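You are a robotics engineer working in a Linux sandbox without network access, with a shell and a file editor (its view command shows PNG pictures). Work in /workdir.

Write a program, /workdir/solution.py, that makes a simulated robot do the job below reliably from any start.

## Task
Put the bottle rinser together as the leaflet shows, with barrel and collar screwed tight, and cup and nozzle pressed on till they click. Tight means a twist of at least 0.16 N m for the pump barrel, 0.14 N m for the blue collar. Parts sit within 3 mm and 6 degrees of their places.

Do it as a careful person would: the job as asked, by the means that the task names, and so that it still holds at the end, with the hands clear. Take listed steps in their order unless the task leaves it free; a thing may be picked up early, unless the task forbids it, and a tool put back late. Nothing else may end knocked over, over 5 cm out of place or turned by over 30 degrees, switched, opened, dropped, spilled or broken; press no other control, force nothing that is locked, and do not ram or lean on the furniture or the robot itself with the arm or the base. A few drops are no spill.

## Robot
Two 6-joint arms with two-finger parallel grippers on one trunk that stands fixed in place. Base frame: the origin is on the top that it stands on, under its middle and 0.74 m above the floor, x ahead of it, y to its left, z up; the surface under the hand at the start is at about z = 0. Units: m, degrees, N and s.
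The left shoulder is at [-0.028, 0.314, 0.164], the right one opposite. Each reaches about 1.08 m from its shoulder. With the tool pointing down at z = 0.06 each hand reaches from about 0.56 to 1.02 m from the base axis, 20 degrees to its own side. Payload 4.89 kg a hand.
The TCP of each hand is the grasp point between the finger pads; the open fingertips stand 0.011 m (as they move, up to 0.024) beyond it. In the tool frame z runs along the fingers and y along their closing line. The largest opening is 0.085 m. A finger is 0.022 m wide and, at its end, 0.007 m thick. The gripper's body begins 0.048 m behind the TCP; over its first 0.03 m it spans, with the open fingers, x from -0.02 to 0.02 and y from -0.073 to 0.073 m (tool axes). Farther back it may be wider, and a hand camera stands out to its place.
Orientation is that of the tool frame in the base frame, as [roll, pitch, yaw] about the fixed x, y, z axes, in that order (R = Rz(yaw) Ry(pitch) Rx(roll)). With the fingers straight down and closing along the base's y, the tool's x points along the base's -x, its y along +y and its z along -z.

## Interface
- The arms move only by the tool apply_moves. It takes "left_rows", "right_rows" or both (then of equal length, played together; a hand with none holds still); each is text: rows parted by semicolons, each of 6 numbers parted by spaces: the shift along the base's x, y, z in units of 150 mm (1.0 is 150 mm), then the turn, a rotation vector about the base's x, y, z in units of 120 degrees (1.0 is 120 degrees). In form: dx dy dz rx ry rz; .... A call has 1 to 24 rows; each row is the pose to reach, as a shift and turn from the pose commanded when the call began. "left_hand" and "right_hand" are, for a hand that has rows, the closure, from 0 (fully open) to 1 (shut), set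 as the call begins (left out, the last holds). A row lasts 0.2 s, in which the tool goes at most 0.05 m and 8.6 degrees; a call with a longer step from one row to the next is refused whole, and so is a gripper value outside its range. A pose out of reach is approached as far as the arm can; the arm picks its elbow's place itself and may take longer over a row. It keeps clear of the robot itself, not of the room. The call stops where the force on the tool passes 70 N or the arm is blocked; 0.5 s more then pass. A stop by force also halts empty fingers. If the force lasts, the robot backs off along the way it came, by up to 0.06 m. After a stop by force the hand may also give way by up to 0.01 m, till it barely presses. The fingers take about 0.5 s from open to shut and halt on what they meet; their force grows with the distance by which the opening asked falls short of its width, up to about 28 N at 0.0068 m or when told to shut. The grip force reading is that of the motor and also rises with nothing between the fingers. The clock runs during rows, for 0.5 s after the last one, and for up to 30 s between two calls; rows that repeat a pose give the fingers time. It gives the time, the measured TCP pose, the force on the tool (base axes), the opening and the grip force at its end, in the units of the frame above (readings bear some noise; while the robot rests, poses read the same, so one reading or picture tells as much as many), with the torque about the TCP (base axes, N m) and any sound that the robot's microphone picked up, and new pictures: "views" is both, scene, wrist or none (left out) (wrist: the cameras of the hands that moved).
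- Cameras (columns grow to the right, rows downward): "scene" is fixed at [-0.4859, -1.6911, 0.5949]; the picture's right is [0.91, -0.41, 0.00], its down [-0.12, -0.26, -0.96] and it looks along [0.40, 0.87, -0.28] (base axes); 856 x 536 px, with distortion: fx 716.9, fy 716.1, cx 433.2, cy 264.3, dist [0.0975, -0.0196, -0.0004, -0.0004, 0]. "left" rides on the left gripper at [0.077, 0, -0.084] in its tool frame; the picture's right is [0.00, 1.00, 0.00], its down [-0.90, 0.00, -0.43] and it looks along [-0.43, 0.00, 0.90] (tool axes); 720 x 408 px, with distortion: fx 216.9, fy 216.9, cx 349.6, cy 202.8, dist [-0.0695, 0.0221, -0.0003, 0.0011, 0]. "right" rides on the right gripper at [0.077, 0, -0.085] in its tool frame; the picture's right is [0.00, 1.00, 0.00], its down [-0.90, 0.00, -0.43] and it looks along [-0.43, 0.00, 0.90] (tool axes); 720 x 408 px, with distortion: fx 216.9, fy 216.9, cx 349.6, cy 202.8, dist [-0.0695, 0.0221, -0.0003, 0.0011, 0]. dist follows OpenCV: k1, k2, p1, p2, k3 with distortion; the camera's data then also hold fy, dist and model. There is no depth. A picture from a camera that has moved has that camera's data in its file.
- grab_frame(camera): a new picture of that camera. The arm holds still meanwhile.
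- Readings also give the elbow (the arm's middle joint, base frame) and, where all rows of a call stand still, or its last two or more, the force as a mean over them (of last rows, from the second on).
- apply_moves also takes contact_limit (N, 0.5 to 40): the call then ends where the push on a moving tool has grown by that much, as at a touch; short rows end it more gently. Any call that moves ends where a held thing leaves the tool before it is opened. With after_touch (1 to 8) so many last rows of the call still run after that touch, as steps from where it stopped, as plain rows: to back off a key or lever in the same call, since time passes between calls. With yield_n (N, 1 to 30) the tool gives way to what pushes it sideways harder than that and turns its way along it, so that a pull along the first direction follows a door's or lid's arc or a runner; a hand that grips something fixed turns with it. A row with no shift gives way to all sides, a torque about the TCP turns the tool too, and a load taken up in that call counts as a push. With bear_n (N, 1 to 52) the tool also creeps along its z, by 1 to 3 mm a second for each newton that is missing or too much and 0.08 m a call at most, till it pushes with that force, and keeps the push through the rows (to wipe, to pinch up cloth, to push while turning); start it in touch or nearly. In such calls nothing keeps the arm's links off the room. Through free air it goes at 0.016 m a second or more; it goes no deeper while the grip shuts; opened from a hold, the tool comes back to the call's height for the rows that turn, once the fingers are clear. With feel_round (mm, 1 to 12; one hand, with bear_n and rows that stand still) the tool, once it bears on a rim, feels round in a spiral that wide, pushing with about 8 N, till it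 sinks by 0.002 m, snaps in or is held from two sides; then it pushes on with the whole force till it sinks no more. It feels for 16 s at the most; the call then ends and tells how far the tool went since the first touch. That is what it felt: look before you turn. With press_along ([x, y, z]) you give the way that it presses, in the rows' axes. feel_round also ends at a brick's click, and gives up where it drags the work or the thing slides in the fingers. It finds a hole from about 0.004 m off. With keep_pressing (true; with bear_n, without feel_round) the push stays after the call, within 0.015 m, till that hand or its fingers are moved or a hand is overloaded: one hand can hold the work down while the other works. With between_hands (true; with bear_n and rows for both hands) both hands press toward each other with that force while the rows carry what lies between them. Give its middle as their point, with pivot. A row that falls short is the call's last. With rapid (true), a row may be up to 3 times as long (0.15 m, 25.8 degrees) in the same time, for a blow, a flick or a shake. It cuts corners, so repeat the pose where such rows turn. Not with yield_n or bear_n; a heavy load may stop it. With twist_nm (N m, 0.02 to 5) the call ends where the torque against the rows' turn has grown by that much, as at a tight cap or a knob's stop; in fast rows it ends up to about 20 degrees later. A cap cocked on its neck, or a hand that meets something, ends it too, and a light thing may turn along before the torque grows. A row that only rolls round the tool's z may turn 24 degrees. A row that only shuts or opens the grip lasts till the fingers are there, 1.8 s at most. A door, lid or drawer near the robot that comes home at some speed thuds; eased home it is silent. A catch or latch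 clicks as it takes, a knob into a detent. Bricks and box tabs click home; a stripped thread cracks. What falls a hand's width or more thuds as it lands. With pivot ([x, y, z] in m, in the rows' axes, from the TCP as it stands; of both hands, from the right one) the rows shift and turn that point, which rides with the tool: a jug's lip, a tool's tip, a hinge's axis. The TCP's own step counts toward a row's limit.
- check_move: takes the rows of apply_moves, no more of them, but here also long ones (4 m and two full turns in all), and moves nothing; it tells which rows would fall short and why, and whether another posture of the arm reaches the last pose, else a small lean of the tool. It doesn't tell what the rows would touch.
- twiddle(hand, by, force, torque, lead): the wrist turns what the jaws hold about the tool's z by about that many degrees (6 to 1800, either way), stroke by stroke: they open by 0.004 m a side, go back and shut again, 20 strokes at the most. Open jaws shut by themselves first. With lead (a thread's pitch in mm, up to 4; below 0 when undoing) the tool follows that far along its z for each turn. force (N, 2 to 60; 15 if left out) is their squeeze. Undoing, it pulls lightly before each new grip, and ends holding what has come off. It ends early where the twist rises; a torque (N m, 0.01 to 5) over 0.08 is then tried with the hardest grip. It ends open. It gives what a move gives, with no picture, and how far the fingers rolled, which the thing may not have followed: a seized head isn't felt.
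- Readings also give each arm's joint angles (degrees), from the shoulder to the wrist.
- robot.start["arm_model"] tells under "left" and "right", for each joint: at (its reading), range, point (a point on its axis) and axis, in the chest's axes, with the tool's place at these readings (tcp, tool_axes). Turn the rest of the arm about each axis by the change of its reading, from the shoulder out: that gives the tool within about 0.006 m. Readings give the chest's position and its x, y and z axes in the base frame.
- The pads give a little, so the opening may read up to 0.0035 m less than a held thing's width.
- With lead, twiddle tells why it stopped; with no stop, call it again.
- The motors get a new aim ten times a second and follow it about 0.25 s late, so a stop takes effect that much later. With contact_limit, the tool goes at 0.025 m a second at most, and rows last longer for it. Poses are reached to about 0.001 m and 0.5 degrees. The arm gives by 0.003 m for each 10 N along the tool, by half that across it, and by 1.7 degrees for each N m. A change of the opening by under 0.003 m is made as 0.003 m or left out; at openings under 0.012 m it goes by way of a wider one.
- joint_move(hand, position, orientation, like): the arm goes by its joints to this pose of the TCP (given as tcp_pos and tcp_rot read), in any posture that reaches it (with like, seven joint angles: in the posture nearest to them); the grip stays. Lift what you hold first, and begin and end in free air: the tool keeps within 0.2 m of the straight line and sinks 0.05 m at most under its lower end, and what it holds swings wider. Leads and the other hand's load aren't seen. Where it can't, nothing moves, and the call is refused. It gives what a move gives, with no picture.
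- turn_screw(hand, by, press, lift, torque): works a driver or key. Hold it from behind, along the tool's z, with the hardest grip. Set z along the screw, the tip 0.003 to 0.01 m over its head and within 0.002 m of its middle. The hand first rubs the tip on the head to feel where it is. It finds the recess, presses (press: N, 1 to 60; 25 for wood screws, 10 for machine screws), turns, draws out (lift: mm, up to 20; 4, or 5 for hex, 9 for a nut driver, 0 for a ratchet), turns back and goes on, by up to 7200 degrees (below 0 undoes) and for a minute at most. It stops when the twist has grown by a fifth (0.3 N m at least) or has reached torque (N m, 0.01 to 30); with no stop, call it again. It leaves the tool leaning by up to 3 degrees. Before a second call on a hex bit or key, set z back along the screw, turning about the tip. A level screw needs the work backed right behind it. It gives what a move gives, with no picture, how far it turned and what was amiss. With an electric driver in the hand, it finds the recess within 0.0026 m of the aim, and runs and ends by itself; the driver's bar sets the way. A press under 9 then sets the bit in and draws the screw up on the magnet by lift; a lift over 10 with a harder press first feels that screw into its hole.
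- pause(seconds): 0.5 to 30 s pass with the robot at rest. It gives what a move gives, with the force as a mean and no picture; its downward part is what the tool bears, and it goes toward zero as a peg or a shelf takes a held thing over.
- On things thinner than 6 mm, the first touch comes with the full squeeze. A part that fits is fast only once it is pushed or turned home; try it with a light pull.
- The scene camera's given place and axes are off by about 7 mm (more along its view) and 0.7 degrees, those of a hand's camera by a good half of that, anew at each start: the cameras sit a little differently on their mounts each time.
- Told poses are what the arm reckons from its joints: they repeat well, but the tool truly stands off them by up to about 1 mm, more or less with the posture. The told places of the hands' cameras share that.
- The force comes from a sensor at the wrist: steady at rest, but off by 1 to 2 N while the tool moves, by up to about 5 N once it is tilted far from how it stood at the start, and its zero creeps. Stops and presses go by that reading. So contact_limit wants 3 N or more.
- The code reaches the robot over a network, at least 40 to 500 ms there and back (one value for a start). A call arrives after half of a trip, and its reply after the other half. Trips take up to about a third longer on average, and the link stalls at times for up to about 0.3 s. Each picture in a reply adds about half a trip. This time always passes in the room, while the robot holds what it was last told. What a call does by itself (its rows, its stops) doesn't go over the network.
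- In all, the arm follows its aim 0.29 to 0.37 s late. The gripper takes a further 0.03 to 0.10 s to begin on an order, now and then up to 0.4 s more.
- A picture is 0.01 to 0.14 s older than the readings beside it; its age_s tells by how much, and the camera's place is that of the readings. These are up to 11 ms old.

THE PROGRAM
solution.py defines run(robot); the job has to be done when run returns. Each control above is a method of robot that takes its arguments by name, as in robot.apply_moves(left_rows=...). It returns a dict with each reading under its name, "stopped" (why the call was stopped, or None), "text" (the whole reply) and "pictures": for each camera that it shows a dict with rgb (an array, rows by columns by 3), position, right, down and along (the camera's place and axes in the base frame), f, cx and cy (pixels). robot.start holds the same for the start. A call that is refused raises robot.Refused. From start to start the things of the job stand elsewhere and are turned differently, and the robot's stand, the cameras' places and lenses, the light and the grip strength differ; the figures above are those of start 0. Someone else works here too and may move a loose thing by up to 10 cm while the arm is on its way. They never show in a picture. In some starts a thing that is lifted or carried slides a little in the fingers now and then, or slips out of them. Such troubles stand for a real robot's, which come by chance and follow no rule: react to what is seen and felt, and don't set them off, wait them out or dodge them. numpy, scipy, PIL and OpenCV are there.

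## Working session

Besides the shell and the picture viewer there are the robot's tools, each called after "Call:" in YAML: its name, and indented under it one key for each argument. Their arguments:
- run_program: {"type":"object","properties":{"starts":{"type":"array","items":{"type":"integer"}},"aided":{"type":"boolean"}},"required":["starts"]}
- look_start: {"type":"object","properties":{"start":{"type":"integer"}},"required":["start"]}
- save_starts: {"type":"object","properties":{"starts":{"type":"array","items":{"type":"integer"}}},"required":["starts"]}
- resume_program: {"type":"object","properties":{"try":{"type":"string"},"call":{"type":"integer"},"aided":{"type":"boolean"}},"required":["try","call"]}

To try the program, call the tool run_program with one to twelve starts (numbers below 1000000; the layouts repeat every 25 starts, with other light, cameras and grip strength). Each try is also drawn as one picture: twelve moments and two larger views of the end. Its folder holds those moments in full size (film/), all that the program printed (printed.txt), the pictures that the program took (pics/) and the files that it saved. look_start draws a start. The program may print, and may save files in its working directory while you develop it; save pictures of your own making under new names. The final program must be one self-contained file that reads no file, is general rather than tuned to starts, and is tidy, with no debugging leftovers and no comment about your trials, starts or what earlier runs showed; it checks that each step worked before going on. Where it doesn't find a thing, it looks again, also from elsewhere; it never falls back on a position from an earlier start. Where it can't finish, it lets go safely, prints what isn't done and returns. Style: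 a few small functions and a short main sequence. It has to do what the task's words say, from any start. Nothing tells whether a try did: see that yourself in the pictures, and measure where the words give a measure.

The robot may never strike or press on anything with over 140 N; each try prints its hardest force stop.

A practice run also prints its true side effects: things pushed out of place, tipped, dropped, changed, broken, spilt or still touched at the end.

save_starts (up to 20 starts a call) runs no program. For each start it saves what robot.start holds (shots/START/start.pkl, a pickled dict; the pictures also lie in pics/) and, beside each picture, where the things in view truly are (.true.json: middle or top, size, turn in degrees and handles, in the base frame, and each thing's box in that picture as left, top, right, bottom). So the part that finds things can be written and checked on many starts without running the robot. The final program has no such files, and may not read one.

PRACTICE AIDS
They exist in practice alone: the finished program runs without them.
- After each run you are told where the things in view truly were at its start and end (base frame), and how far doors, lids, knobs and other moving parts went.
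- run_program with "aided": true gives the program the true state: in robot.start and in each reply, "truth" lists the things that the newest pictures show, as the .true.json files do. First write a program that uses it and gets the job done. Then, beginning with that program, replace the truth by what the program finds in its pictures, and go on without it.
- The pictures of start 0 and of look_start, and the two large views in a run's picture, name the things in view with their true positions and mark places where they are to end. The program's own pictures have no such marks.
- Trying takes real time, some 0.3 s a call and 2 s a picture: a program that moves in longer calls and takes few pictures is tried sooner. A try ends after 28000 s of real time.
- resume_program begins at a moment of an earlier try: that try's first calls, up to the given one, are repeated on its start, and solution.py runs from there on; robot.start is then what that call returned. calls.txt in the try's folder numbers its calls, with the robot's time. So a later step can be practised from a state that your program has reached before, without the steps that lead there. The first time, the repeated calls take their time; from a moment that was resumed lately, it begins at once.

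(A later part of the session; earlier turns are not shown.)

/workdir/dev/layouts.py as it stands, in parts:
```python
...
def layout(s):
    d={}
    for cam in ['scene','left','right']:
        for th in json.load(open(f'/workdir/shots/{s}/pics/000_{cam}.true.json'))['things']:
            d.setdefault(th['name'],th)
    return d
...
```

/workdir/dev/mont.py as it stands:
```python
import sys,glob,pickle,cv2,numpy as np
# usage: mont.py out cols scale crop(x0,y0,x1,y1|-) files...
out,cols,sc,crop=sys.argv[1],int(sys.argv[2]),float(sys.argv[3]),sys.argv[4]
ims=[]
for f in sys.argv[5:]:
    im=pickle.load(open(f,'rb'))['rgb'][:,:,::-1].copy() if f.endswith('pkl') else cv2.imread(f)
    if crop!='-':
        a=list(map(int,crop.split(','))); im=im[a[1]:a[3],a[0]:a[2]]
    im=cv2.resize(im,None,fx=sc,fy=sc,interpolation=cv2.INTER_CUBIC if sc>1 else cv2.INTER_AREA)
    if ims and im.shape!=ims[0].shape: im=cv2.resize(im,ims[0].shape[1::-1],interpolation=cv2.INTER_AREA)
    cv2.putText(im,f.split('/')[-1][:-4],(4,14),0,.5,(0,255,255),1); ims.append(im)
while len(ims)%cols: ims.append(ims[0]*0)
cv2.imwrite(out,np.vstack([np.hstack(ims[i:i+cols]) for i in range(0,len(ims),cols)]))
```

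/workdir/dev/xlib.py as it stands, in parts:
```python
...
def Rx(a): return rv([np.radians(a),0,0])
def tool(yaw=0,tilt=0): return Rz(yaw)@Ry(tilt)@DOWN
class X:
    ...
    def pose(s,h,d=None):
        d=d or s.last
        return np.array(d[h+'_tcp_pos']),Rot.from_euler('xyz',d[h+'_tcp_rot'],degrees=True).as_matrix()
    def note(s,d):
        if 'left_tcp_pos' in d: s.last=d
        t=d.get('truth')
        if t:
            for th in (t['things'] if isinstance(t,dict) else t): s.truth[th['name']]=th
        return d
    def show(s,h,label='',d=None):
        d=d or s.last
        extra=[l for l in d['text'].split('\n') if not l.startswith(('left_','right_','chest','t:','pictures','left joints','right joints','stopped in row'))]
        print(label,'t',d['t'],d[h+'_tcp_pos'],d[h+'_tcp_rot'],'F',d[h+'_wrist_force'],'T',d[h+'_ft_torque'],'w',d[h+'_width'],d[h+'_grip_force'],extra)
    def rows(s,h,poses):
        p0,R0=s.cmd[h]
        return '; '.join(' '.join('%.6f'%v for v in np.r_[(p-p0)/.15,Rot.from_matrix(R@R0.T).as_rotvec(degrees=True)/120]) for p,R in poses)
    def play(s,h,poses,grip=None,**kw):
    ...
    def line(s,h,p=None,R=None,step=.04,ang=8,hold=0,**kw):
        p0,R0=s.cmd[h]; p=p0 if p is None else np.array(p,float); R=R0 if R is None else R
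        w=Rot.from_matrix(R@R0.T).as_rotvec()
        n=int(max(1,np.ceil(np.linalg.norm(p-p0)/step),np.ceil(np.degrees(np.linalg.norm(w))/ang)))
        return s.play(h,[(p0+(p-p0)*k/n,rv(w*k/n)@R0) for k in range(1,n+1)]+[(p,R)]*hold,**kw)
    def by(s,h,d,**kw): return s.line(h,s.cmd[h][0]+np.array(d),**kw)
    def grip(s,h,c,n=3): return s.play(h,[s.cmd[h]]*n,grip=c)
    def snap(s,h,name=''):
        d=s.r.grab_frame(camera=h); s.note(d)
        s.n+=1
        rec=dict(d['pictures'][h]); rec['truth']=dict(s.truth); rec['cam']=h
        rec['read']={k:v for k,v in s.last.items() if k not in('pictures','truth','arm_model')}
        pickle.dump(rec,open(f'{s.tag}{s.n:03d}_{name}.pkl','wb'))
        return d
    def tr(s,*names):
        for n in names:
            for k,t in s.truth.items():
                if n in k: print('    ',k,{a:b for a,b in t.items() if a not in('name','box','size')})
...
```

Call:
resume_program:
  try: "runs/008_start1"
  call: 133
  aided: true

```text
start 1: the program ran to its end; ended at 354 s after 74 calls; force stops 0; side effects: rinser cup is still touched; picture: runs/009_start1/film.png
truly, at the start (base frame, m): rinser basin middle [0.386, -0.066, 0.026], turned 178.0 degrees; valve ball middle [0.185, -0.08, 0.008], turned -160.0 degrees; pump spring middle [0.522, 0.227, 0.03], turned 178.0 degrees; pump plunger middle [0.219, 0.074, 0.041], turned 151.0 degrees; pump barrel middle [0.596, 0.082, 0.017], turned -90.0 degrees; blue collar middle [0.301, -0.351, 0.01], turned 51.0 degrees; neck cup middle [0.415, -0.235, 0.018], turned -14.0 degrees; spray nozzle middle [0.339, -0.47, 0.008], turned 93.0 degrees; leaflet middle [0.642, -0.339, 0.133], turned -92.0 degrees; little dish middle [0.31, 0.12, 0.004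], turned -90.0 degrees
truly, at the end (base frame, m): rinser basin middle [0.39, -0.065, 0.026], turned 174.0 degrees; pump plunger middle [0.39, -0.065, 0.112], turned 143.0 degrees; pump barrel middle [0.39, -0.065, 0.048], turned -96.0 degrees; blue collar middle [0.39, -0.065, 0.086], turned 45.0 degrees; neck cup middle [0.39, -0.065, 0.146], turned -15.0 degrees; spray nozzle middle [0.339, -0.47, 0.008], turned 93.0 degrees; little dish middle [0.31, 0.12, 0.004], turned -90.0 degrees; leaflet middle [0.642, -0.339, 0.133], turned -92.0 degrees
.5 [0.3896, -0.065, 0.1076] [-179.9, 0.0, 88.2] F [-1.3, 0.5, 12.6] T [0.01, 0.15, 0.03] w 0.046 31.8 []
     blue collar {'centre': [0.39, -0.065, 0.087], 'yaw': 146.0, 'tilt': 0, 'foot_top_z': [0.077, 0.097]}
     pump plunger {'centre': [0.39, -0.065, 0.112], 'yaw': 151.0, 'tilt': 0, 'foot_top_z': [0.071, 0.153]}
     rinser basin {'centre': [0.39, -0.065, 0.026], 'yaw': 179.0, 'tilt': 0, 'foot_top_z': [0.0, 0.052]}
q7 -164.8
gripped t 315.7 [0.3884, -0.0652, 0.1078] [-180.0, 0.1, 15.8] F [0.1, -0.6, -0.1] T [0.03, 0.03, -0.01] w 0.0452 31.7 []
STOP stopped in row 10 (right hand): the torque grew by the amount asked; the commanded pose is
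turn t 318.7 [0.3891, -0.065, 0.1058] [-179.8, 0.0, -88.0] F [0.3, -0.4, 0.2] T [0.02, -0.01, -0.14] w 0.0445 30.4 []
     blue collar {'centre': [0.389, -0.065, 0.086], 'yaw': 48.0, 'tilt': 0, 'foot_top_z': [0.076, 0.096]}
     pump plunger {'centre': [0.39, -0.065, 0.112], 'yaw': 148.0, 'tilt': 0, 'foot_top_z': [0.071, 0.153]}
     rinser basin {'centre': [0.389, -0.065, 0.026], 'yaw': 176.0, 'tilt': 0, 'foot_top_z': [0.0, 0.052]}
more t 320.7 [0.3893, -0.0647, 0.1056] [-179.8, 0.0, -89.1] F [-4.5, -4.1, 20.0] T [-0.01, 0.11, 0.81] w 0.0447 29.8 []
more t 322.3 [0.3894, -0.064, 0.1047] [-179.6, 0.0, -91.9] F [-4.2, -2.7, 18.0] T [-0.05, 0.03, 0.77] w 0.0452 31.7 []
more t 323.9 [0.3895, -0.064, 0.1045] [-179.6, 0.3, -95.0] F [-2.9, -0.8, 17.3] T [0.0, 0.12, 0.83] w 0.0455 32.0 []
     blue collar {'centre': [0.39, -0.065, 0.086], 'yaw': 45.0, 'tilt': 0, 'foot_top_z': [0.076, 0.096]}
     pump plunger {'centre': [0.39, -0.065, 0.112], 'yaw': 143.0, 'tilt': 0, 'foot_top_z': [0.071, 0.153]}
     rinser basin {'centre': [0.39, -0.065, 0.026], 'yaw': 174.0, 'tilt': 0, 'foot_top_z': [0.0, 0.052]}
cup t 341.5 [0.4149, -0.2353, 0.04] [180.0, 0.2, 179.8] F [0.0, 0.0, 0.3] T [0.01, 0.0, -0.01] w 0.0499 31.3 []
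     neck cup {'centre': [0.39, -0.065, 0.178], 'yaw': -15.0, 'tilt': 0, 'foot_top_z': [0.16, 0.196]}
     pump plunger {'centre': [0.39, -0.065, 0.112], 'yaw': 143.0, 'tilt': 0, 'foot_top_z': [0.071, 0.153]}
STOP stopped in row 19 (right hand): the force on the tool changed by as much as was asked; the
in t 353.6 [0.3901, -0.0653, 0.1675] [180.0, 0.2, 179.8] F [0.2, -0.3, 0.8] T [0.03, 0.03, 0.0] w 0.0499 32.0 []
     neck cup {'centre': [0.39, -0.065, 0.146], 'yaw': -15.0, 'tilt': 0, 'foot_top_z': [0.128, 0.164]}
     pump plunger {'centre': [0.39, -0.065, 0.112], 'yaw': 143.0, 'tilt': 0, 'foot_top_z': [0.071, 0.153]}
```

```bash
cd /workdir; head -32 runs/009_start1/printed.txt | cut -c1-200;  python3 dev/mont.py /tmp/a.png 5 1.35 210,60,490,340 $(ls runs/009_start1/v*.pkl | head -20)
```

```text
collar t 237.4 [0.3015, -0.3508, 0.0308] [179.9, 0.0, 179.9] F [0.0, -0.2, 0.5] T [0.03, -0.02, 0.01] w 0.0452 31.6 []
     blue collar {'centre': [0.388, -0.065, 0.169], 'yaw': 50.0, 'tilt': 0, 'foot_top_z': [0.159, 0.179]}
     pump plunger {'centre': [0.389, -0.065, 0.112], 'yaw': 151.0, 'tilt': 0, 'foot_top_z': [0.071, 0.153]}
STOP stopped in row 21 (right hand): the force on the tool changed by as much as was asked; the
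in t 252.2 [0.3886, -0.0648, 0.1163] [-180.0, 0.1, 179.9] F [0.1, -0.1, 0.7] T [0.03, 0.0, 0.0] w 0.0452 31.6 []
     blue collar {'centre': [0.389, -0.065, 0.095], 'yaw': 50.0, 'tilt': 0, 'foot_top_z': [0.085, 0.105]}
     pump plunger {'centre': [0.389, -0.064, 0.112], 'yaw': 151.0, 'tilt': 0, 'foot_top_z': [0.071, 0.153]}
pressed t 254.8 [0.3887, -0.0646, 0.1162] [-180.0, 0.0, 179.9] F [-2.8, -2.2, 13.0] T [-0.06, 0.12, 0.0] w 0.0452 31.5 []
     blue collar {'centre': [0.389, -0.065, 0.095], 'yaw': 50.0, 'tilt': 0, 'foot_top_z': [0.085, 0.105]}
     pump plunger {'centre': [0.389, -0.064, 0.112], 'yaw': 151.0, 'tilt': 0, 'foot_top_z': [0.071, 0.153]}
turn t 258.2 [0.3888, -0.0646, 0.1153] [-180.0, 0.0, 60.4] F [-1.9, -1.4, 10.1] T [-0.01, 0.11, 0.03] w 0.0452 32.0 []
150.7
q7 -165.1
gripped t 268.0 [0.3886, -0.0647, 0.1152] [-179.9, 0.0, 16.0] F [-0.6, 0.0, 0.0] T [0.0, -0.06, 0.0] w 0.0455 31.3 []
turn t 273.7 [0.389, -0.0644, 0.1126] [-179.9, -0.1, 87.9] F [-2.9, -1.7, 12.9] T [-0.04, 0.07, 0.04] w 0.0455 32.0 []
     blue collar {'centre': [0.389, -0.065, 0.092], 'yaw': 3.0, 'tilt': 0, 'foot_top_z': [0.082, 0.102]}
     pump plunger {'centre': [0.389, -0.064, 0.112], 'yaw': 151.0, 'tilt': 0, 'foot_top_z': [0.071, 0.153]}
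     rinser basin {'centre': [0.389, -0.065, 0.026], 'yaw': 179.0, 'tilt': 0, 'foot_top_z': [0.0, 0.052]}
q7 -165.0
gripped t 283.9 [0.3894, -0.0654, 0.1129] [180.0, 0.0, 15.8] F [0.0, -0.3, -0.1] T [0.04, -0.01, 0.0] w 0.0447 31.9 []
turn t 289.6 [0.3892, -0.0651, 0.1103] [-179.9, 0.1, 87.9] F [-2.4, -2.1, 11.1] T [0.0, 0.1, 0.02] w 0.0447 32.2 []
     blue collar {'centre': [0.389, -0.065, 0.09], 'yaw': 74.0, 'tilt': 0, 'foot_top_z': [0.08, 0.1]}
     pump plunger {'centre': [0.39, -0.065, 0.112], 'yaw': 151.0, 'tilt': 0, 'foot_top_z': [0.071, 0.153]}
     rinser basin {'centre': [0.389, -0.065, 0.026], 'yaw': 179.0, 'tilt': 0, 'foot_top_z': [0.0, 0.052]}
q7 -165.1
gripped t 299.7 [0.3892, -0.065, 0.11] [-179.9, 0.1, 16.0] F [0.1, -0.4, 0.4] T [0.02, 0.0, 0.01] w 0.046 32.2 []
turn t 305.5 [0.3896, -0.065, 0.1076] [-179.9, 0.0, 88.2] F [-1.3, 0.5, 12.6] T [0.01, 0.15, 0.03] w 0.046 31.8 []
     blue collar {'centre': [0.39, -0.065, 0.087], 'yaw': 146.0, 'tilt': 0, 'foot_top_z': [0.077, 0.097]}
     pump plunger {'centre': [0.39, -0.065, 0.112], 'yaw': 151.0, 'tilt': 0, 'foot_top_z': [0.071, 0.153]}
     rinser basin {'centre': [0.39, -0.065, 0.026], 'yaw': 179.0, 'tilt': 0, 'foot_top_z': [0.0, 0.052]}
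q7 -164.8
gripped t 315.7 [0.3884, -0.0652, 0.1078] [-180.0, 0.1, 15.8] F [0.1, -0.6, -0.1] T [0.03, 0.03, -0.01] w 0.0452 31.7 []
```

View /tmp/a.png

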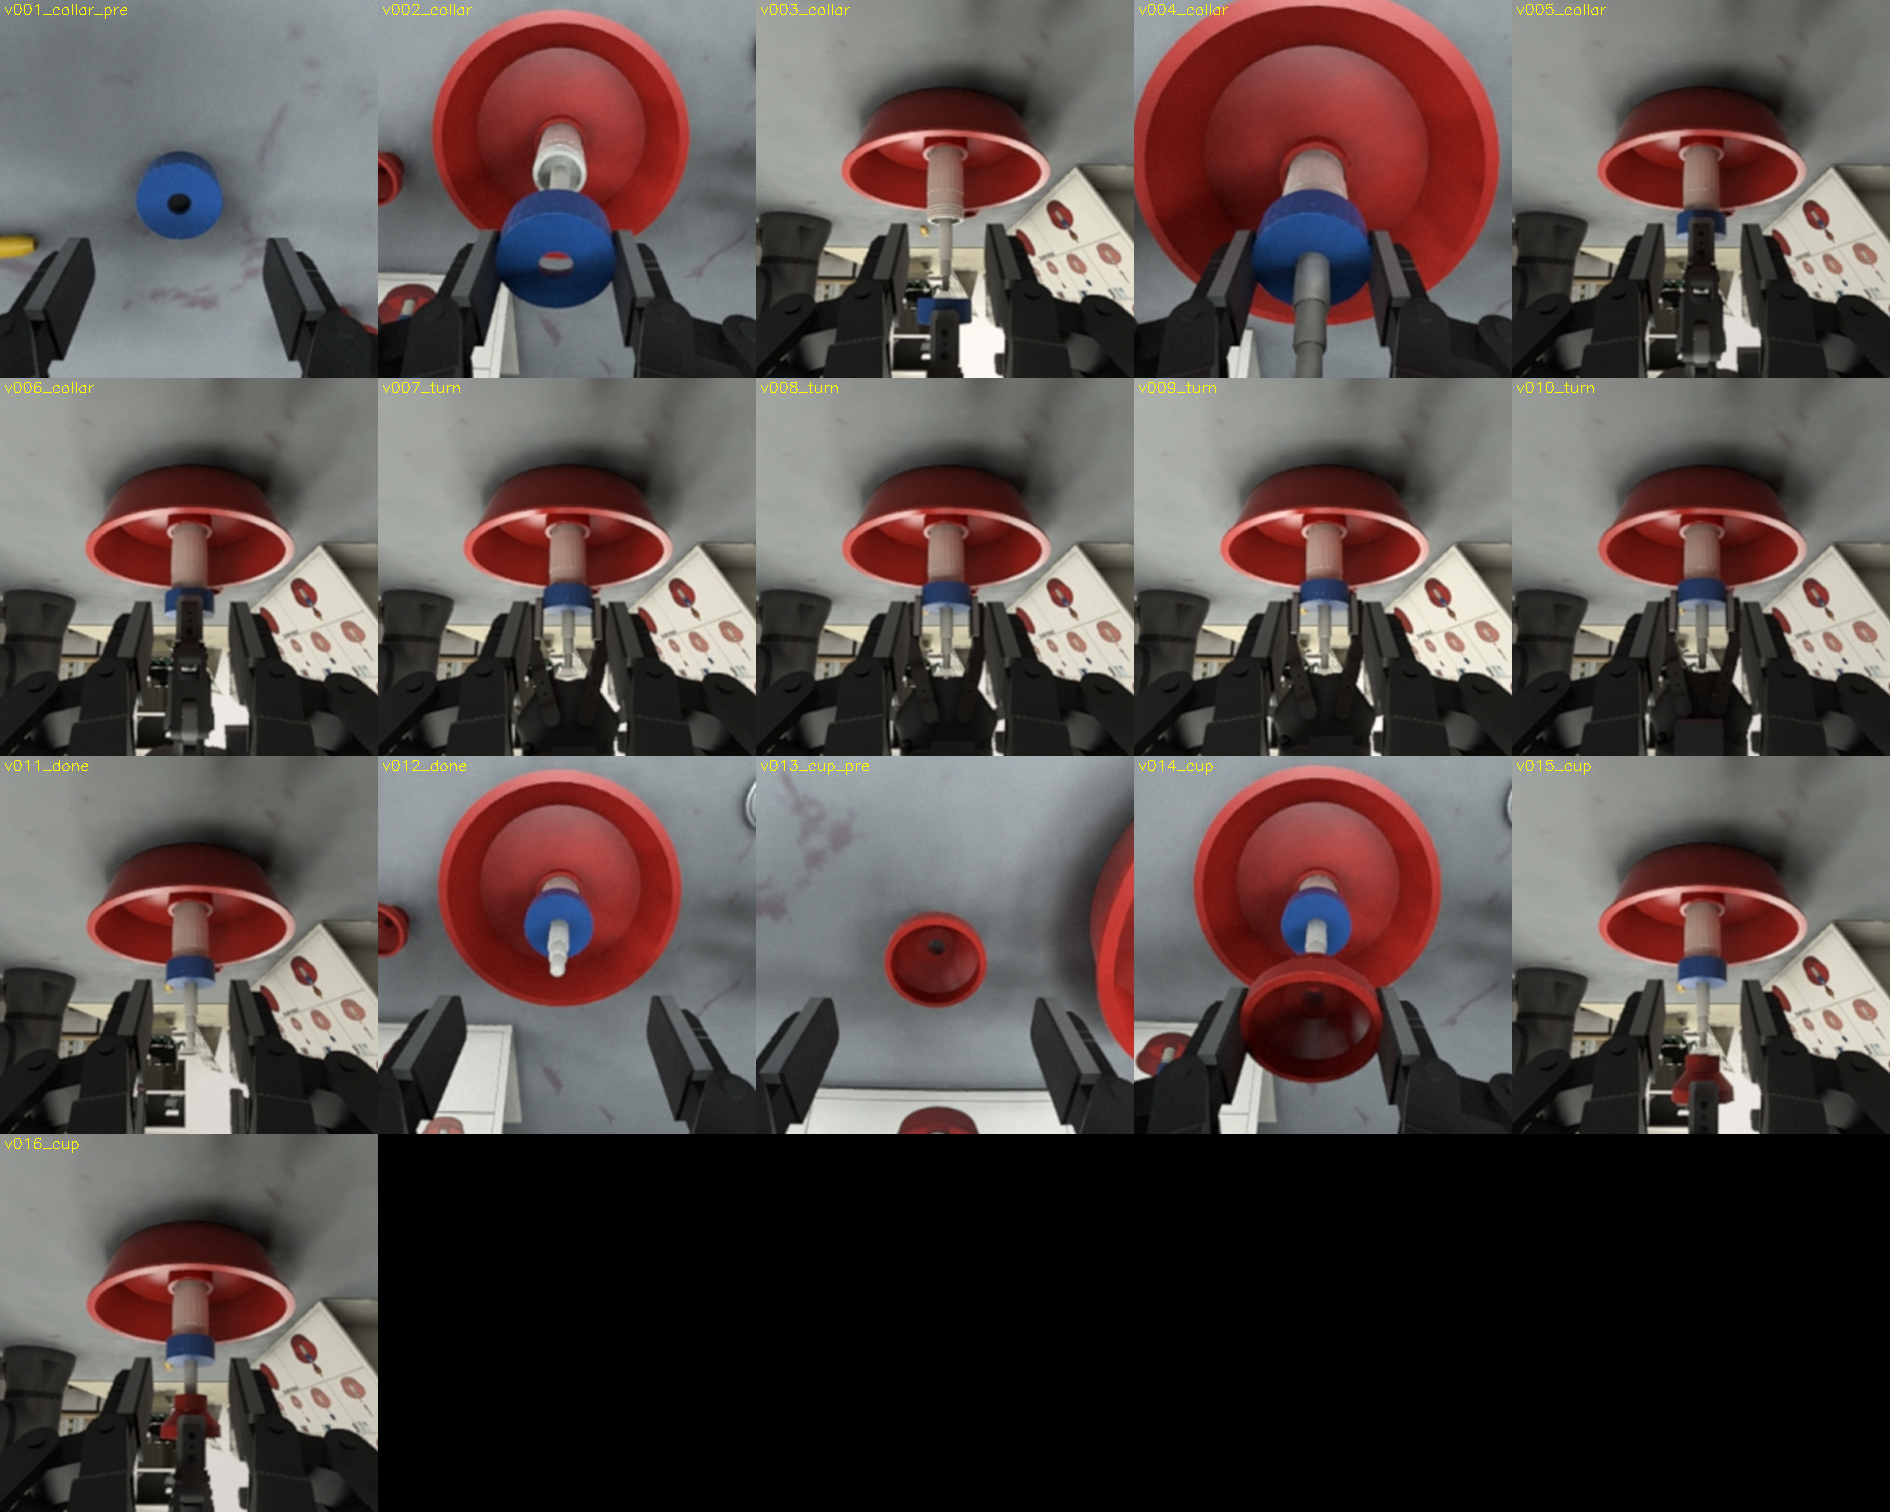

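```bash
cd /workdir; tail -1 runs/009_start1/calls.txt; cat > solution.py <<'E'
import sys,os
sys.path.insert(0,'/workdir/dev')
from xlib import *
def run(robot):
    x=X(robot); O='left'; L='right'
    x.note(robot.pause(seconds=.5)); x.cmd={h:x.pose(h) for h in (L,O)}
    B=np.array([.390,-.065])
    for f in (5,10,15,20,25,30,35):
        d=x.play(L,[x.cmd[L]]*3,bear_n=f); x.show(L,'press%d'%f)
    x.snap(O,'cup'); x.tr('cup','plunger'); print(d['text'])
    x.by(L,[0,0,.01]); x.show(L,'up'); x.grip(L,.1,1); x.cmd[L]=x.pose(L); x.by(L,[0,0,.08]); x.snap(L,'cupon'); x.snap(O,'cupon'); x.tr('cup','plunger')
    x.line(O,[.39,.15,.35]); 
    x.line(L,[.339,-.488,.2],tool(93,0),grip=.5); x.to(L,[.340,-.488,.08]); x.snap(L,'noz_pre'); x.line(L,[.340,-.488,.028],step=.02)
    x.grip(L,1,1); x.show(L,'noz'); x.by(L,[0,0,.1]); x.snap(L,'noz'); x.tr('nozzle')
    H=np.array([.33,-.03,.36])
    RA=Rx(45)@tool(90,0); print(RA)
    x.line(L,[.33,-.3,.36],tool(90,0)); x.to(L,H,RA); x.show(L,'A'); x.snap(L,'nozA'); x.tr('nozzle')
    # nozzle in A's frame: base end at x=+0.008, tip towards -x, z=0.0185, 5 degrees
    a=RA@np.array([-np.cos(.087),0,np.sin(.087)]); base=H+RA@np.array([.008,0,.018])
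    yb=np.array([1.,0,0]); zb=-a; xb=np.cross(yb,zb)
    if xb@RA[:,2]<0: xb=-xb; yb=-yb
    RB=np.c_[xb,yb,zb]; print(RB)
    x.line(O,[.33,.15,.45],tool(-90,0)); print(robot.check_move(left_rows=x.rows(O,[(base+a*.1,RB),(base+a*.047,RB)]))['text'])
    x.to(O,base+a*.1,RB,grip=.6); x.show(O,'B'); x.snap(O,'nozB'); x.snap(L,'nozA'); x.snap('scene','hand')
    x.line(O,base+a*.047,step=.01); x.show(O,'B'); x.snap(O,'nozB'); x.snap(L,'nozA'); x.tr('nozzle')
    x.grip(O,1,1); x.show(O,'B'); x.show(L,'A'); x.grip(L,.6,1); x.show(O,'B'); x.by(O,a*.06); x.snap(O,'nozB'); x.snap(L,'nozA'); x.tr('nozzle')
    x.line(L,[.39,-.22,.3]); x.line(L,[.39,-.22,.2])
    x.line(O,[.39,-.05,.3],tool(-90,0)); x.line(O,None,tool(0,0)); x.to(O,[B[0],B[1],.22]); x.snap(O,'noz'); x.snap(L,'noz'); x.tr('nozzle','plunger')
    c=x.c('nozzle'); P=x.c('plunger'); x.by(O,[P[0]-c[0],P[1]-c[1],0])
    x.by(O,[0,0,-.04],contact_limit=3,step=.002); x.show(O,'in'); x.snap(L,'noz'); x.tr('nozzle','plunger')
    for f in (5,10,15,20,25,30,35):
        d=x.play(O,[x.cmd[O]]*3,bear_n=f); x.show(O,'press%d'%f)
    x.by(O,[0,0,.01]); x.show(O,'up'); x.grip(O,.72,1); x.by(O,[0,0,.08]); x.snap(O,'end'); x.snap(L,'end'); x.tr('nozzle','plunger','cup')
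E
```

```text
207 354.0 s grab_frame
```

Call:
resume_program:
  try: "runs/009_start1"
  call: 207
  aided: true

```text
start 1: the program ran to its end; ended at 445 s after 65 calls; force stops 0; side effects: none; picture: runs/010_start1/film.png
truly, at the start (base frame, m): rinser basin middle [0.386, -0.066, 0.026], turned 178.0 degrees; valve ball middle [0.185, -0.08, 0.008], turned -160.0 degrees; pump spring middle [0.522, 0.227, 0.03], turned 178.0 degrees; pump plunger middle [0.219, 0.074, 0.041], turned 151.0 degrees; pump barrel middle [0.596, 0.082, 0.017], turned -90.0 degrees; blue collar middle [0.301, -0.351, 0.01], turned 51.0 degrees; neck cup middle [0.415, -0.235, 0.018], turned -14.0 degrees; spray nozzle middle [0.339, -0.47, 0.008], turned 93.0 degrees; leaflet middle [0.642, -0.339, 0.133], turned -92.0 degrees; little dish middle [0.31, 0.12, 0.004], turned -90.0 degrees
truly, at the end (base frame, m): rinser basin middle [0.39, -0.064, 0.026], turned -179.0 degrees; pump plunger middle [0.39, -0.065, 0.112], turned 152.0 degrees; pump barrel middle [0.39, -0.064, 0.048], turned -89.0 degrees; blue collar middle [0.39, -0.064, 0.086], turned 47.0 degrees; neck cup middle [0.39, -0.065, 0.144], turned -13.0 degrees; spray nozzle middle [0.39, -0.065, 0.166], turned -22.0 degrees; leaflet middle [0.642, -0.339, 0.133], turned -92.0 degrees; little dish middle [0.31, 0.12, 0.004], turned -90.0 degrees
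0.38] w 0.0335 0.0 []
     spray nozzle {'centre': [0.331, -0.003, 0.359], 'yaw': -90.0, 'tilt': 49, 'foot_top_z': [0.335, 0.383]}
B t 405.7 [0.3308, 0.014, 0.3726] [179.9, 49.9, 90.3] F [-0.6, 2.3, 0.4] T [-0.19, -0.26, 0.4] w 0.014 31.2 []
A t 405.7 [0.3305, -0.0301, 0.36] [-180.0, 45.1, -89.7] F [-1.8, 0.0, -1.1] T [-0.01, 0.16, 0.09] w 0.0187 32.0 []
B t 407.1 [0.3299, 0.0134, 0.3723] [-180.0, 50.0, 90.3] F [-3.3, 1.8, 0.4] T [-0.15, -0.24, 0.38] w 0.014 31.3 []
     spray nozzle {'centre': [0.329, 0.043, 0.397], 'yaw': -90.0, 'tilt': 49, 'foot_top_z': [0.373, 0.421]}
     spray nozzle {'centre': [0.389, -0.065, 0.2], 'yaw': -22.0, 'tilt': 2, 'foot_top_z': [0.174, 0.226]}
     pump plunger {'centre': [0.39, -0.064, 0.112], 'yaw': 152.0, 'tilt': 0, 'foot_top_z': [0.071, 0.153]}
STOP stopped in row 15 (left hand): the force on the tool changed by as much as was asked; the 
in t 427.8 [0.3911, -0.0645, 0.1963] [180.0, -0.5, -180.0] F [0.5, -0.6, 1.0] T [0.08, 0.07, 0.02] w 0.014 31.8 []
     spray nozzle {'centre': [0.391, -0.064, 0.176], 'yaw': -22.0, 'tilt': 2, 'foot_top_z': [0.149, 0.202]}
     pump plunger {'centre': [0.39, -0.064, 0.112], 'yaw': 152.0, 'tilt': 0, 'foot_top_z': [0.071, 0.153]}
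press5 t 429.9 [0.3913, -0.0646, 0.1958] [-179.9, -0.4, -180.0] F [0.4, 0.1, 4.0] T [0.03, 0.03, 0.03] w 0.014 32.5 []
press10 t 431.4 [0.3909, -0.0644, 0.1929] [-179.9, -0.3, -180.0] F [1.0, -0.2, 4.7] T [0.07, 0.08, 0.01] w 0.014 31.6 []
press15 t 433.0 [0.3908, -0.0647, 0.1907] [-179.8, -0.2, -180.0] F [0.9, 0.0, 13.0] T [0.07, 0.04, 0.02] w 0.014 31.9 []
press20 t 434.6 [0.3912, -0.0651, 0.1867] [-179.9, 0.0, -180.0] F [0.7, 0.3, 15.6] T [0.13, -0.03, 0.03] w 0.014 31.6 ['heard: snap']
press25 t 436.1 [0.3921, -0.0653, 0.1864] [-179.9, 0.1, -180.0] F [0.2, 1.4, 24.5] T [0.2, 0.05, 0.02] w 0.014 32.2 []
press30 t 437.7 [0.3921, -0.065, 0.1859] [-179.7, 0.1, 180.0] F [0.2, 0.9, 29.8] T [0.16, 0.15, 0.02] w 0.014 32.1 []
press35 t 439.2 [0.3919, -0.0653, 0.1835] [-179.8, 0.1, 180.0] F [-0.5, 1.7, 31.0] T [0.23, 0.06, 0.0] w 0.014 32.1 []
up t 440.4 [0.3912, -0.0651, 0.1836] [-179.8, 0.1, 180.0] F [1.1, -0.1, 11.4] T [0.11, -0.1, 0.03] w 0.014 31.5 []
     spray nozzle {'centre': [0.39, -0.065, 0.166], 'yaw': -22.0, 'tilt': 0, 'foot_top_z': [0.14, 0.192]}
     pump plunger {'centre': [0.39, -0.065, 0.112], 'yaw': 152.0, 'tilt': 0, 'foot_top_z': [0.071, 0.153]}
     neck cup {'centre': [0.39, -0.065, 0.144], 'yaw': -13.0, 'tilt': 0, 'foot_top_z': [0.126, 0.162]}
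```

```bash
cd /workdir; grep -v '^\(left\|right\|chest\| \[\|\[\[\)' runs/010_start1/printed.txt | head -32 | cut -c1-260;  python3 dev/mont.py /tmp/a.png 5 1.35 210,60,490,340 $(ls runs/010_start1/v*.pkl | head -20)
```

```text
press5 t 356.9 [0.3899, -0.064, 0.168] [179.9, 0.1, -177.4] F [-0.5, 0.5, 4.7] T [0.04, 0.1, -0.01] w 0.0499 31.6 []
press10 t 358.5 [0.3899, -0.0643, 0.1679] [179.9, 0.2, -177.4] F [-0.6, 0.7, 9.7] T [0.04, 0.11, 0.0] w 0.0499 31.4 []
press15 t 360.0 [0.3905, -0.064, 0.1676] [179.9, 0.2, -177.4] F [-1.8, -0.2, 14.7] T [0.04, 0.11, -0.01] w 0.0499 31.9 []
press20 t 361.6 [0.3904, -0.0637, 0.1666] [179.8, 0.0, -177.3] F [-2.7, 0.2, 17.1] T [0.04, 0.19, 0.0] w 0.0499 31.9 ['heard: snap']
press25 t 363.1 [0.3908, -0.0635, 0.1665] [179.9, 0.2, -177.4] F [-2.9, -0.8, 23.8] T [0.01, 0.18, 0.0] w 0.0499 31.9 []
press30 t 364.7 [0.3912, -0.0636, 0.1662] [179.8, 0.6, -177.4] F [-2.6, -0.9, 30.6] T [0.0, 0.1, -0.01] w 0.0499 31.8 []
press35 t 366.2 [0.3919, -0.0638, 0.1656] [179.8, 0.6, -177.4] F [-1.9, -0.9, 33.8] T [-0.04, 0.07, 0.0] w 0.0499 32.1 []
     neck cup {'centre': [0.392, -0.064, 0.144], 'yaw': -13.0, 'tilt': 1, 'foot_top_z': [0.125, 0.163]}
     pump plunger {'centre': [0.392, -0.064, 0.112], 'yaw': 152.0, 'tilt': 1, 'foot_top_z': [0.071, 0.153]}
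t: 366.2
up t 368.0 [0.3916, -0.0642, 0.1659] [179.7, 0.5, -177.3] F [1.1, 0.9, 8.9] T [0.17, -0.17, 0.0] w 0.0499 31.6 []
     neck cup {'centre': [0.39, -0.064, 0.144], 'yaw': -13.0, 'tilt': 0, 'foot_top_z': [0.126, 0.162]}
     pump plunger {'centre': [0.39, -0.064, 0.112], 'yaw': 152.0, 'tilt': 0, 'foot_top_z': [0.071, 0.153]}
noz t 384.6 [0.3398, -0.4881, 0.0286] [179.9, -0.3, -86.8] F [0.2, -0.4, 0.7] T [0.03, 0.01, 0.0] w 0.0187 32.0 []
     spray nozzle {'centre': [0.339, -0.47, 0.108], 'yaw': 94.0, 'tilt': 94, 'foot_top_z': [0.097, 0.12]}
A t 392.9 [0.3307, -0.0298, 0.3602] [-180.0, 45.1, -89.8] F [0.7, 0.5, -0.7] T [-0.02, 0.13, 0.0] w 0.0187 32.2 []
     spray nozzle {'centre': [0.331, -0.003, 0.359], 'yaw': -90.0, 'tilt': 49, 'foot_top_z': [0.335, 0.383]}
every row is in reach
B t 399.4 [0.3297, 0.0535, 0.4057] [179.8, 50.1, 90.2] F [-3.2, 1.9, 0.3] T [-0.18, -0.21, 0.37] w 0.0335 0.0 []
B t 403.3 [0.3301, 0.0133, 0.3723] [-179.9, 49.9, 90.3] F [-3.4, 2.3, 0.3] T [-0.22, -0.26, 0.38] w 0.0335 0.0 []
     spray nozzle {'centre': [0.331, -0.003, 0.359], 'yaw': -90.0, 'tilt': 49, 'foot_top_z': [0.335, 0.383]}
B t 405.7 [0.3308, 0.014, 0.3726] [179.9, 49.9, 90.3] F [-0.6, 2.3, 0.4] T [-0.19, -0.26, 0.4] w 0.014 31.2 []
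A t 405.7 [0.3305, -0.0301, 0.36] [-180.0, 45.1, -89.7] F [-1.8, 0.0, -1.1] T [-0.01, 0.16, 0.09] w 0.0187 32.0 []
B t 407.1 [0.3299, 0.0134, 0.3723] [-180.0, 50.0, 90.3] F [-3.3, 1.8, 0.4] T [-0.15, -0.24, 0.38] w 0.014 31.3 []
     spray nozzle {'centre': [0.329, 0.043, 0.397], 'yaw': -90.0, 'tilt': 49, 'foot_top_z': [0.373, 0.421]}
     spray nozzle {'centre': [0.389, -0.065, 0.2], 'yaw': -22.0, 'tilt': 2, 'foot_top_z': [0.174, 0.226]}
     pump plunger {'centre': [0.39, -0.064, 0.112], 'yaw': 152.0, 'tilt': 0, 'foot_top_z': [0.071, 0.153]}
STOP stopped in row 15 (left hand): the force on the tool changed by as much as was asked; the 
in t 427.8 [0.3911, -0.0645, 0.1963] [180.0, -0.5, -180.0] F [0.5, -0.6, 1.0] T [0.08, 0.07, 0.02] w 0.014 31.8 []
     spray nozzle {'centre': [0.391, -0.064, 0.176], 'yaw': -22.0, 'tilt': 2, 'foot_top_z': [0.149, 0.202]}
     pump plunger {'centre': [0.39, -0.064, 0.112], 'yaw': 152.0, 'tilt': 0, 'foot_top_z': [0.071, 0.153]}
press5 t 429.9 [0.3913, -0.0646, 0.1958] [-179.9, -0.4, -180.0] F [0.4, 0.1, 4.0] T [0.03, 0.03, 0.03] w 0.014 32.5 []
```

View /tmp/a.png

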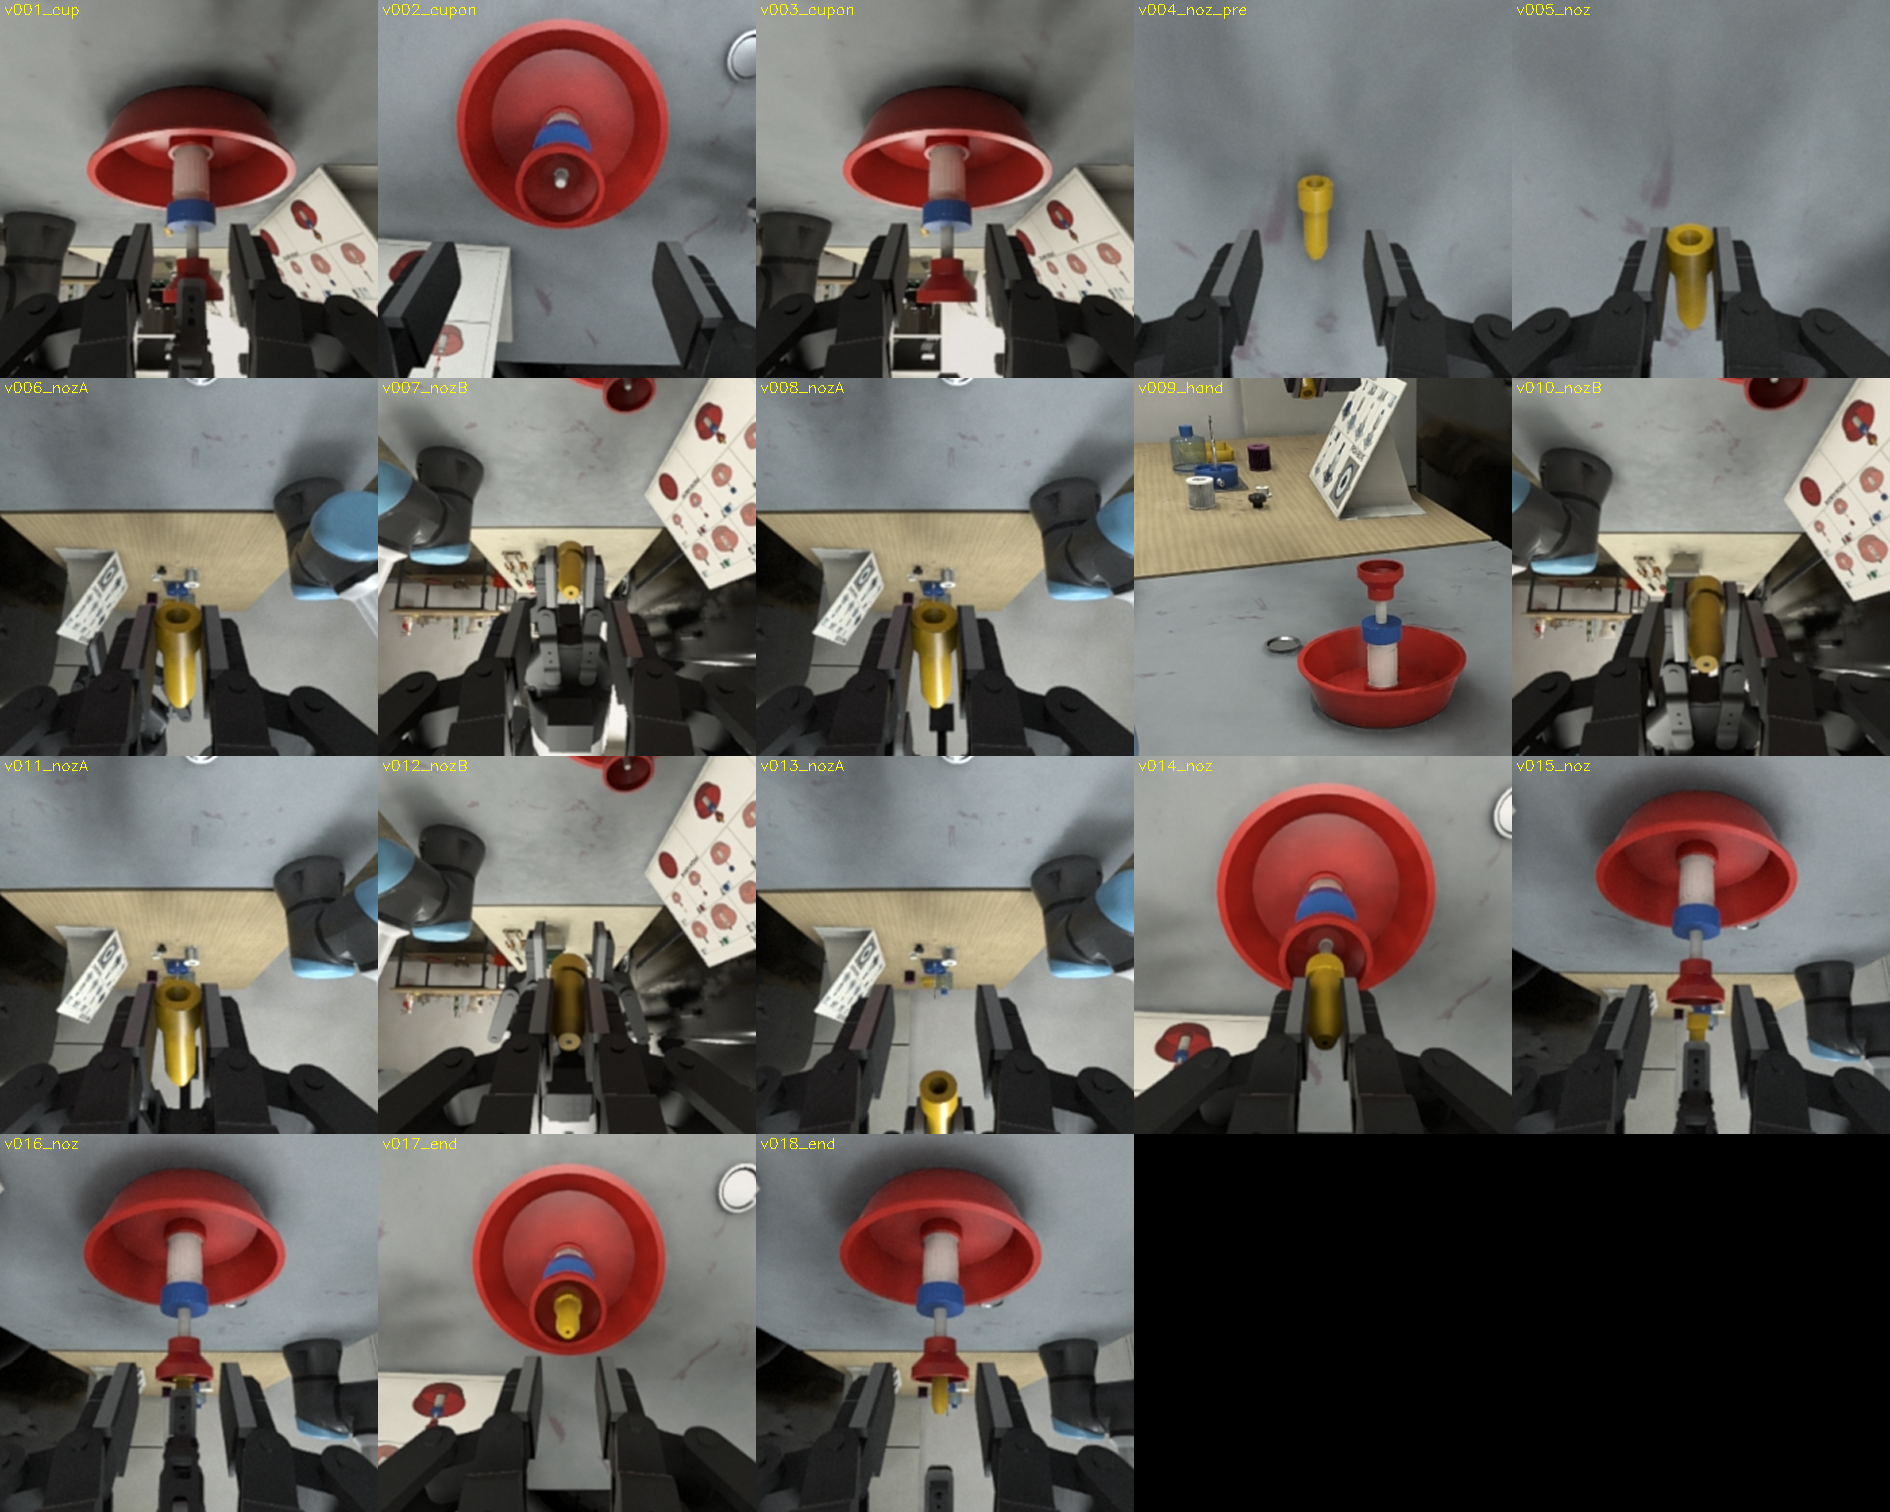

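```bash
cd /workdir
cat > dev/kin.py <<'E'
import numpy as np, cv2
from scipy.spatial.transform import Rotation as Rot
def project(cam,P):
    d=np.asarray(P,float)-cam['position']; z=d@cam['along']; x=d@cam['right']/z; y=d@cam['down']/z
    k1,k2,p1,p2,k3=cam['dist']; r2=x*x+y*y; g=1+k1*r2+k2*r2*r2+k3*r2**3
    return np.stack([cam['f']*(x*g+2*p1*x*y+p2*(r2+2*x*x))+cam['cx'],cam['fy']*(y*g+p1*(r2+2*y*y)+2*p2*x*y)+cam['cy']],-1)
def ray(cam,uv):
    K=np.array([[cam['f'],0,cam['cx']],[0,cam['fy'],cam['cy']],[0,0,1.]])
    n=cv2.undistortPointsIter(np.array(uv,float).reshape(-1,1,2),K,np.array(cam['dist'],float),None,None,(3,50,1e-9)).reshape(-1,2)
    d=n[:,:1]*cam['right']+n[:,1:]*cam['down']+cam['along']; return d/np.linalg.norm(d,axis=1)[:,None]
def tri(obs):
    A=np.zeros((3,3));b=np.zeros(3)
    for cam,uv in obs:
        d=ray(cam,uv)[0]; M=np.eye(3)-np.outer(d,d); A+=M; b+=M@cam['position']
    return np.linalg.solve(A,b)
E
cat > /tmp/p.py <<'E'
import sys; sys.path.insert(0,'/workdir/dev')
from kin import *; import pickle
tiles=[]
def circ(c,r): a=np.linspace(0,2*np.pi,40); return np.c_[c[0]+r*np.cos(a),c[1]+r*np.sin(a),np.full(40,c[2])]
for s in (0,18,3,21,23,4):
    cam=pickle.load(open(f'/workdir/shots/{s}/start.pkl','rb'))['pictures']['scene']
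    im=cv2.resize(cv2.convertScaleAbs(cam['rgb'][:,:,::-1],alpha=1.5),None,fx=1,fy=1)
    def L(P,c=(0,255,0)): cv2.polylines(im,[np.round(project(cam,P)*16).astype(np.int32)],False,c,1,cv2.LINE_AA,4)
    L(circ([0,0,0],.05));L(circ([0,0,.05],.05))
    for z in(.1,): L(np.array([[-.09,-.03,z],[.07,-.03,z],[.07,.03,z],[-.09,.03,z],[-.09,-.03,z]]),(0,255,255))
    L(np.linspace([0,0,.1],[-.2,0,.8],20),(0,0,255))
    tiles.append(cv2.resize(im,(856*3//4,402),interpolation=cv2.INTER_AREA))
cv2.imwrite('/tmp/a.png',np.vstack([np.hstack(tiles[:3]),np.hstack(tiles[3:])]))
E
python3 /tmp/p.py
```

```text
(no output)
```

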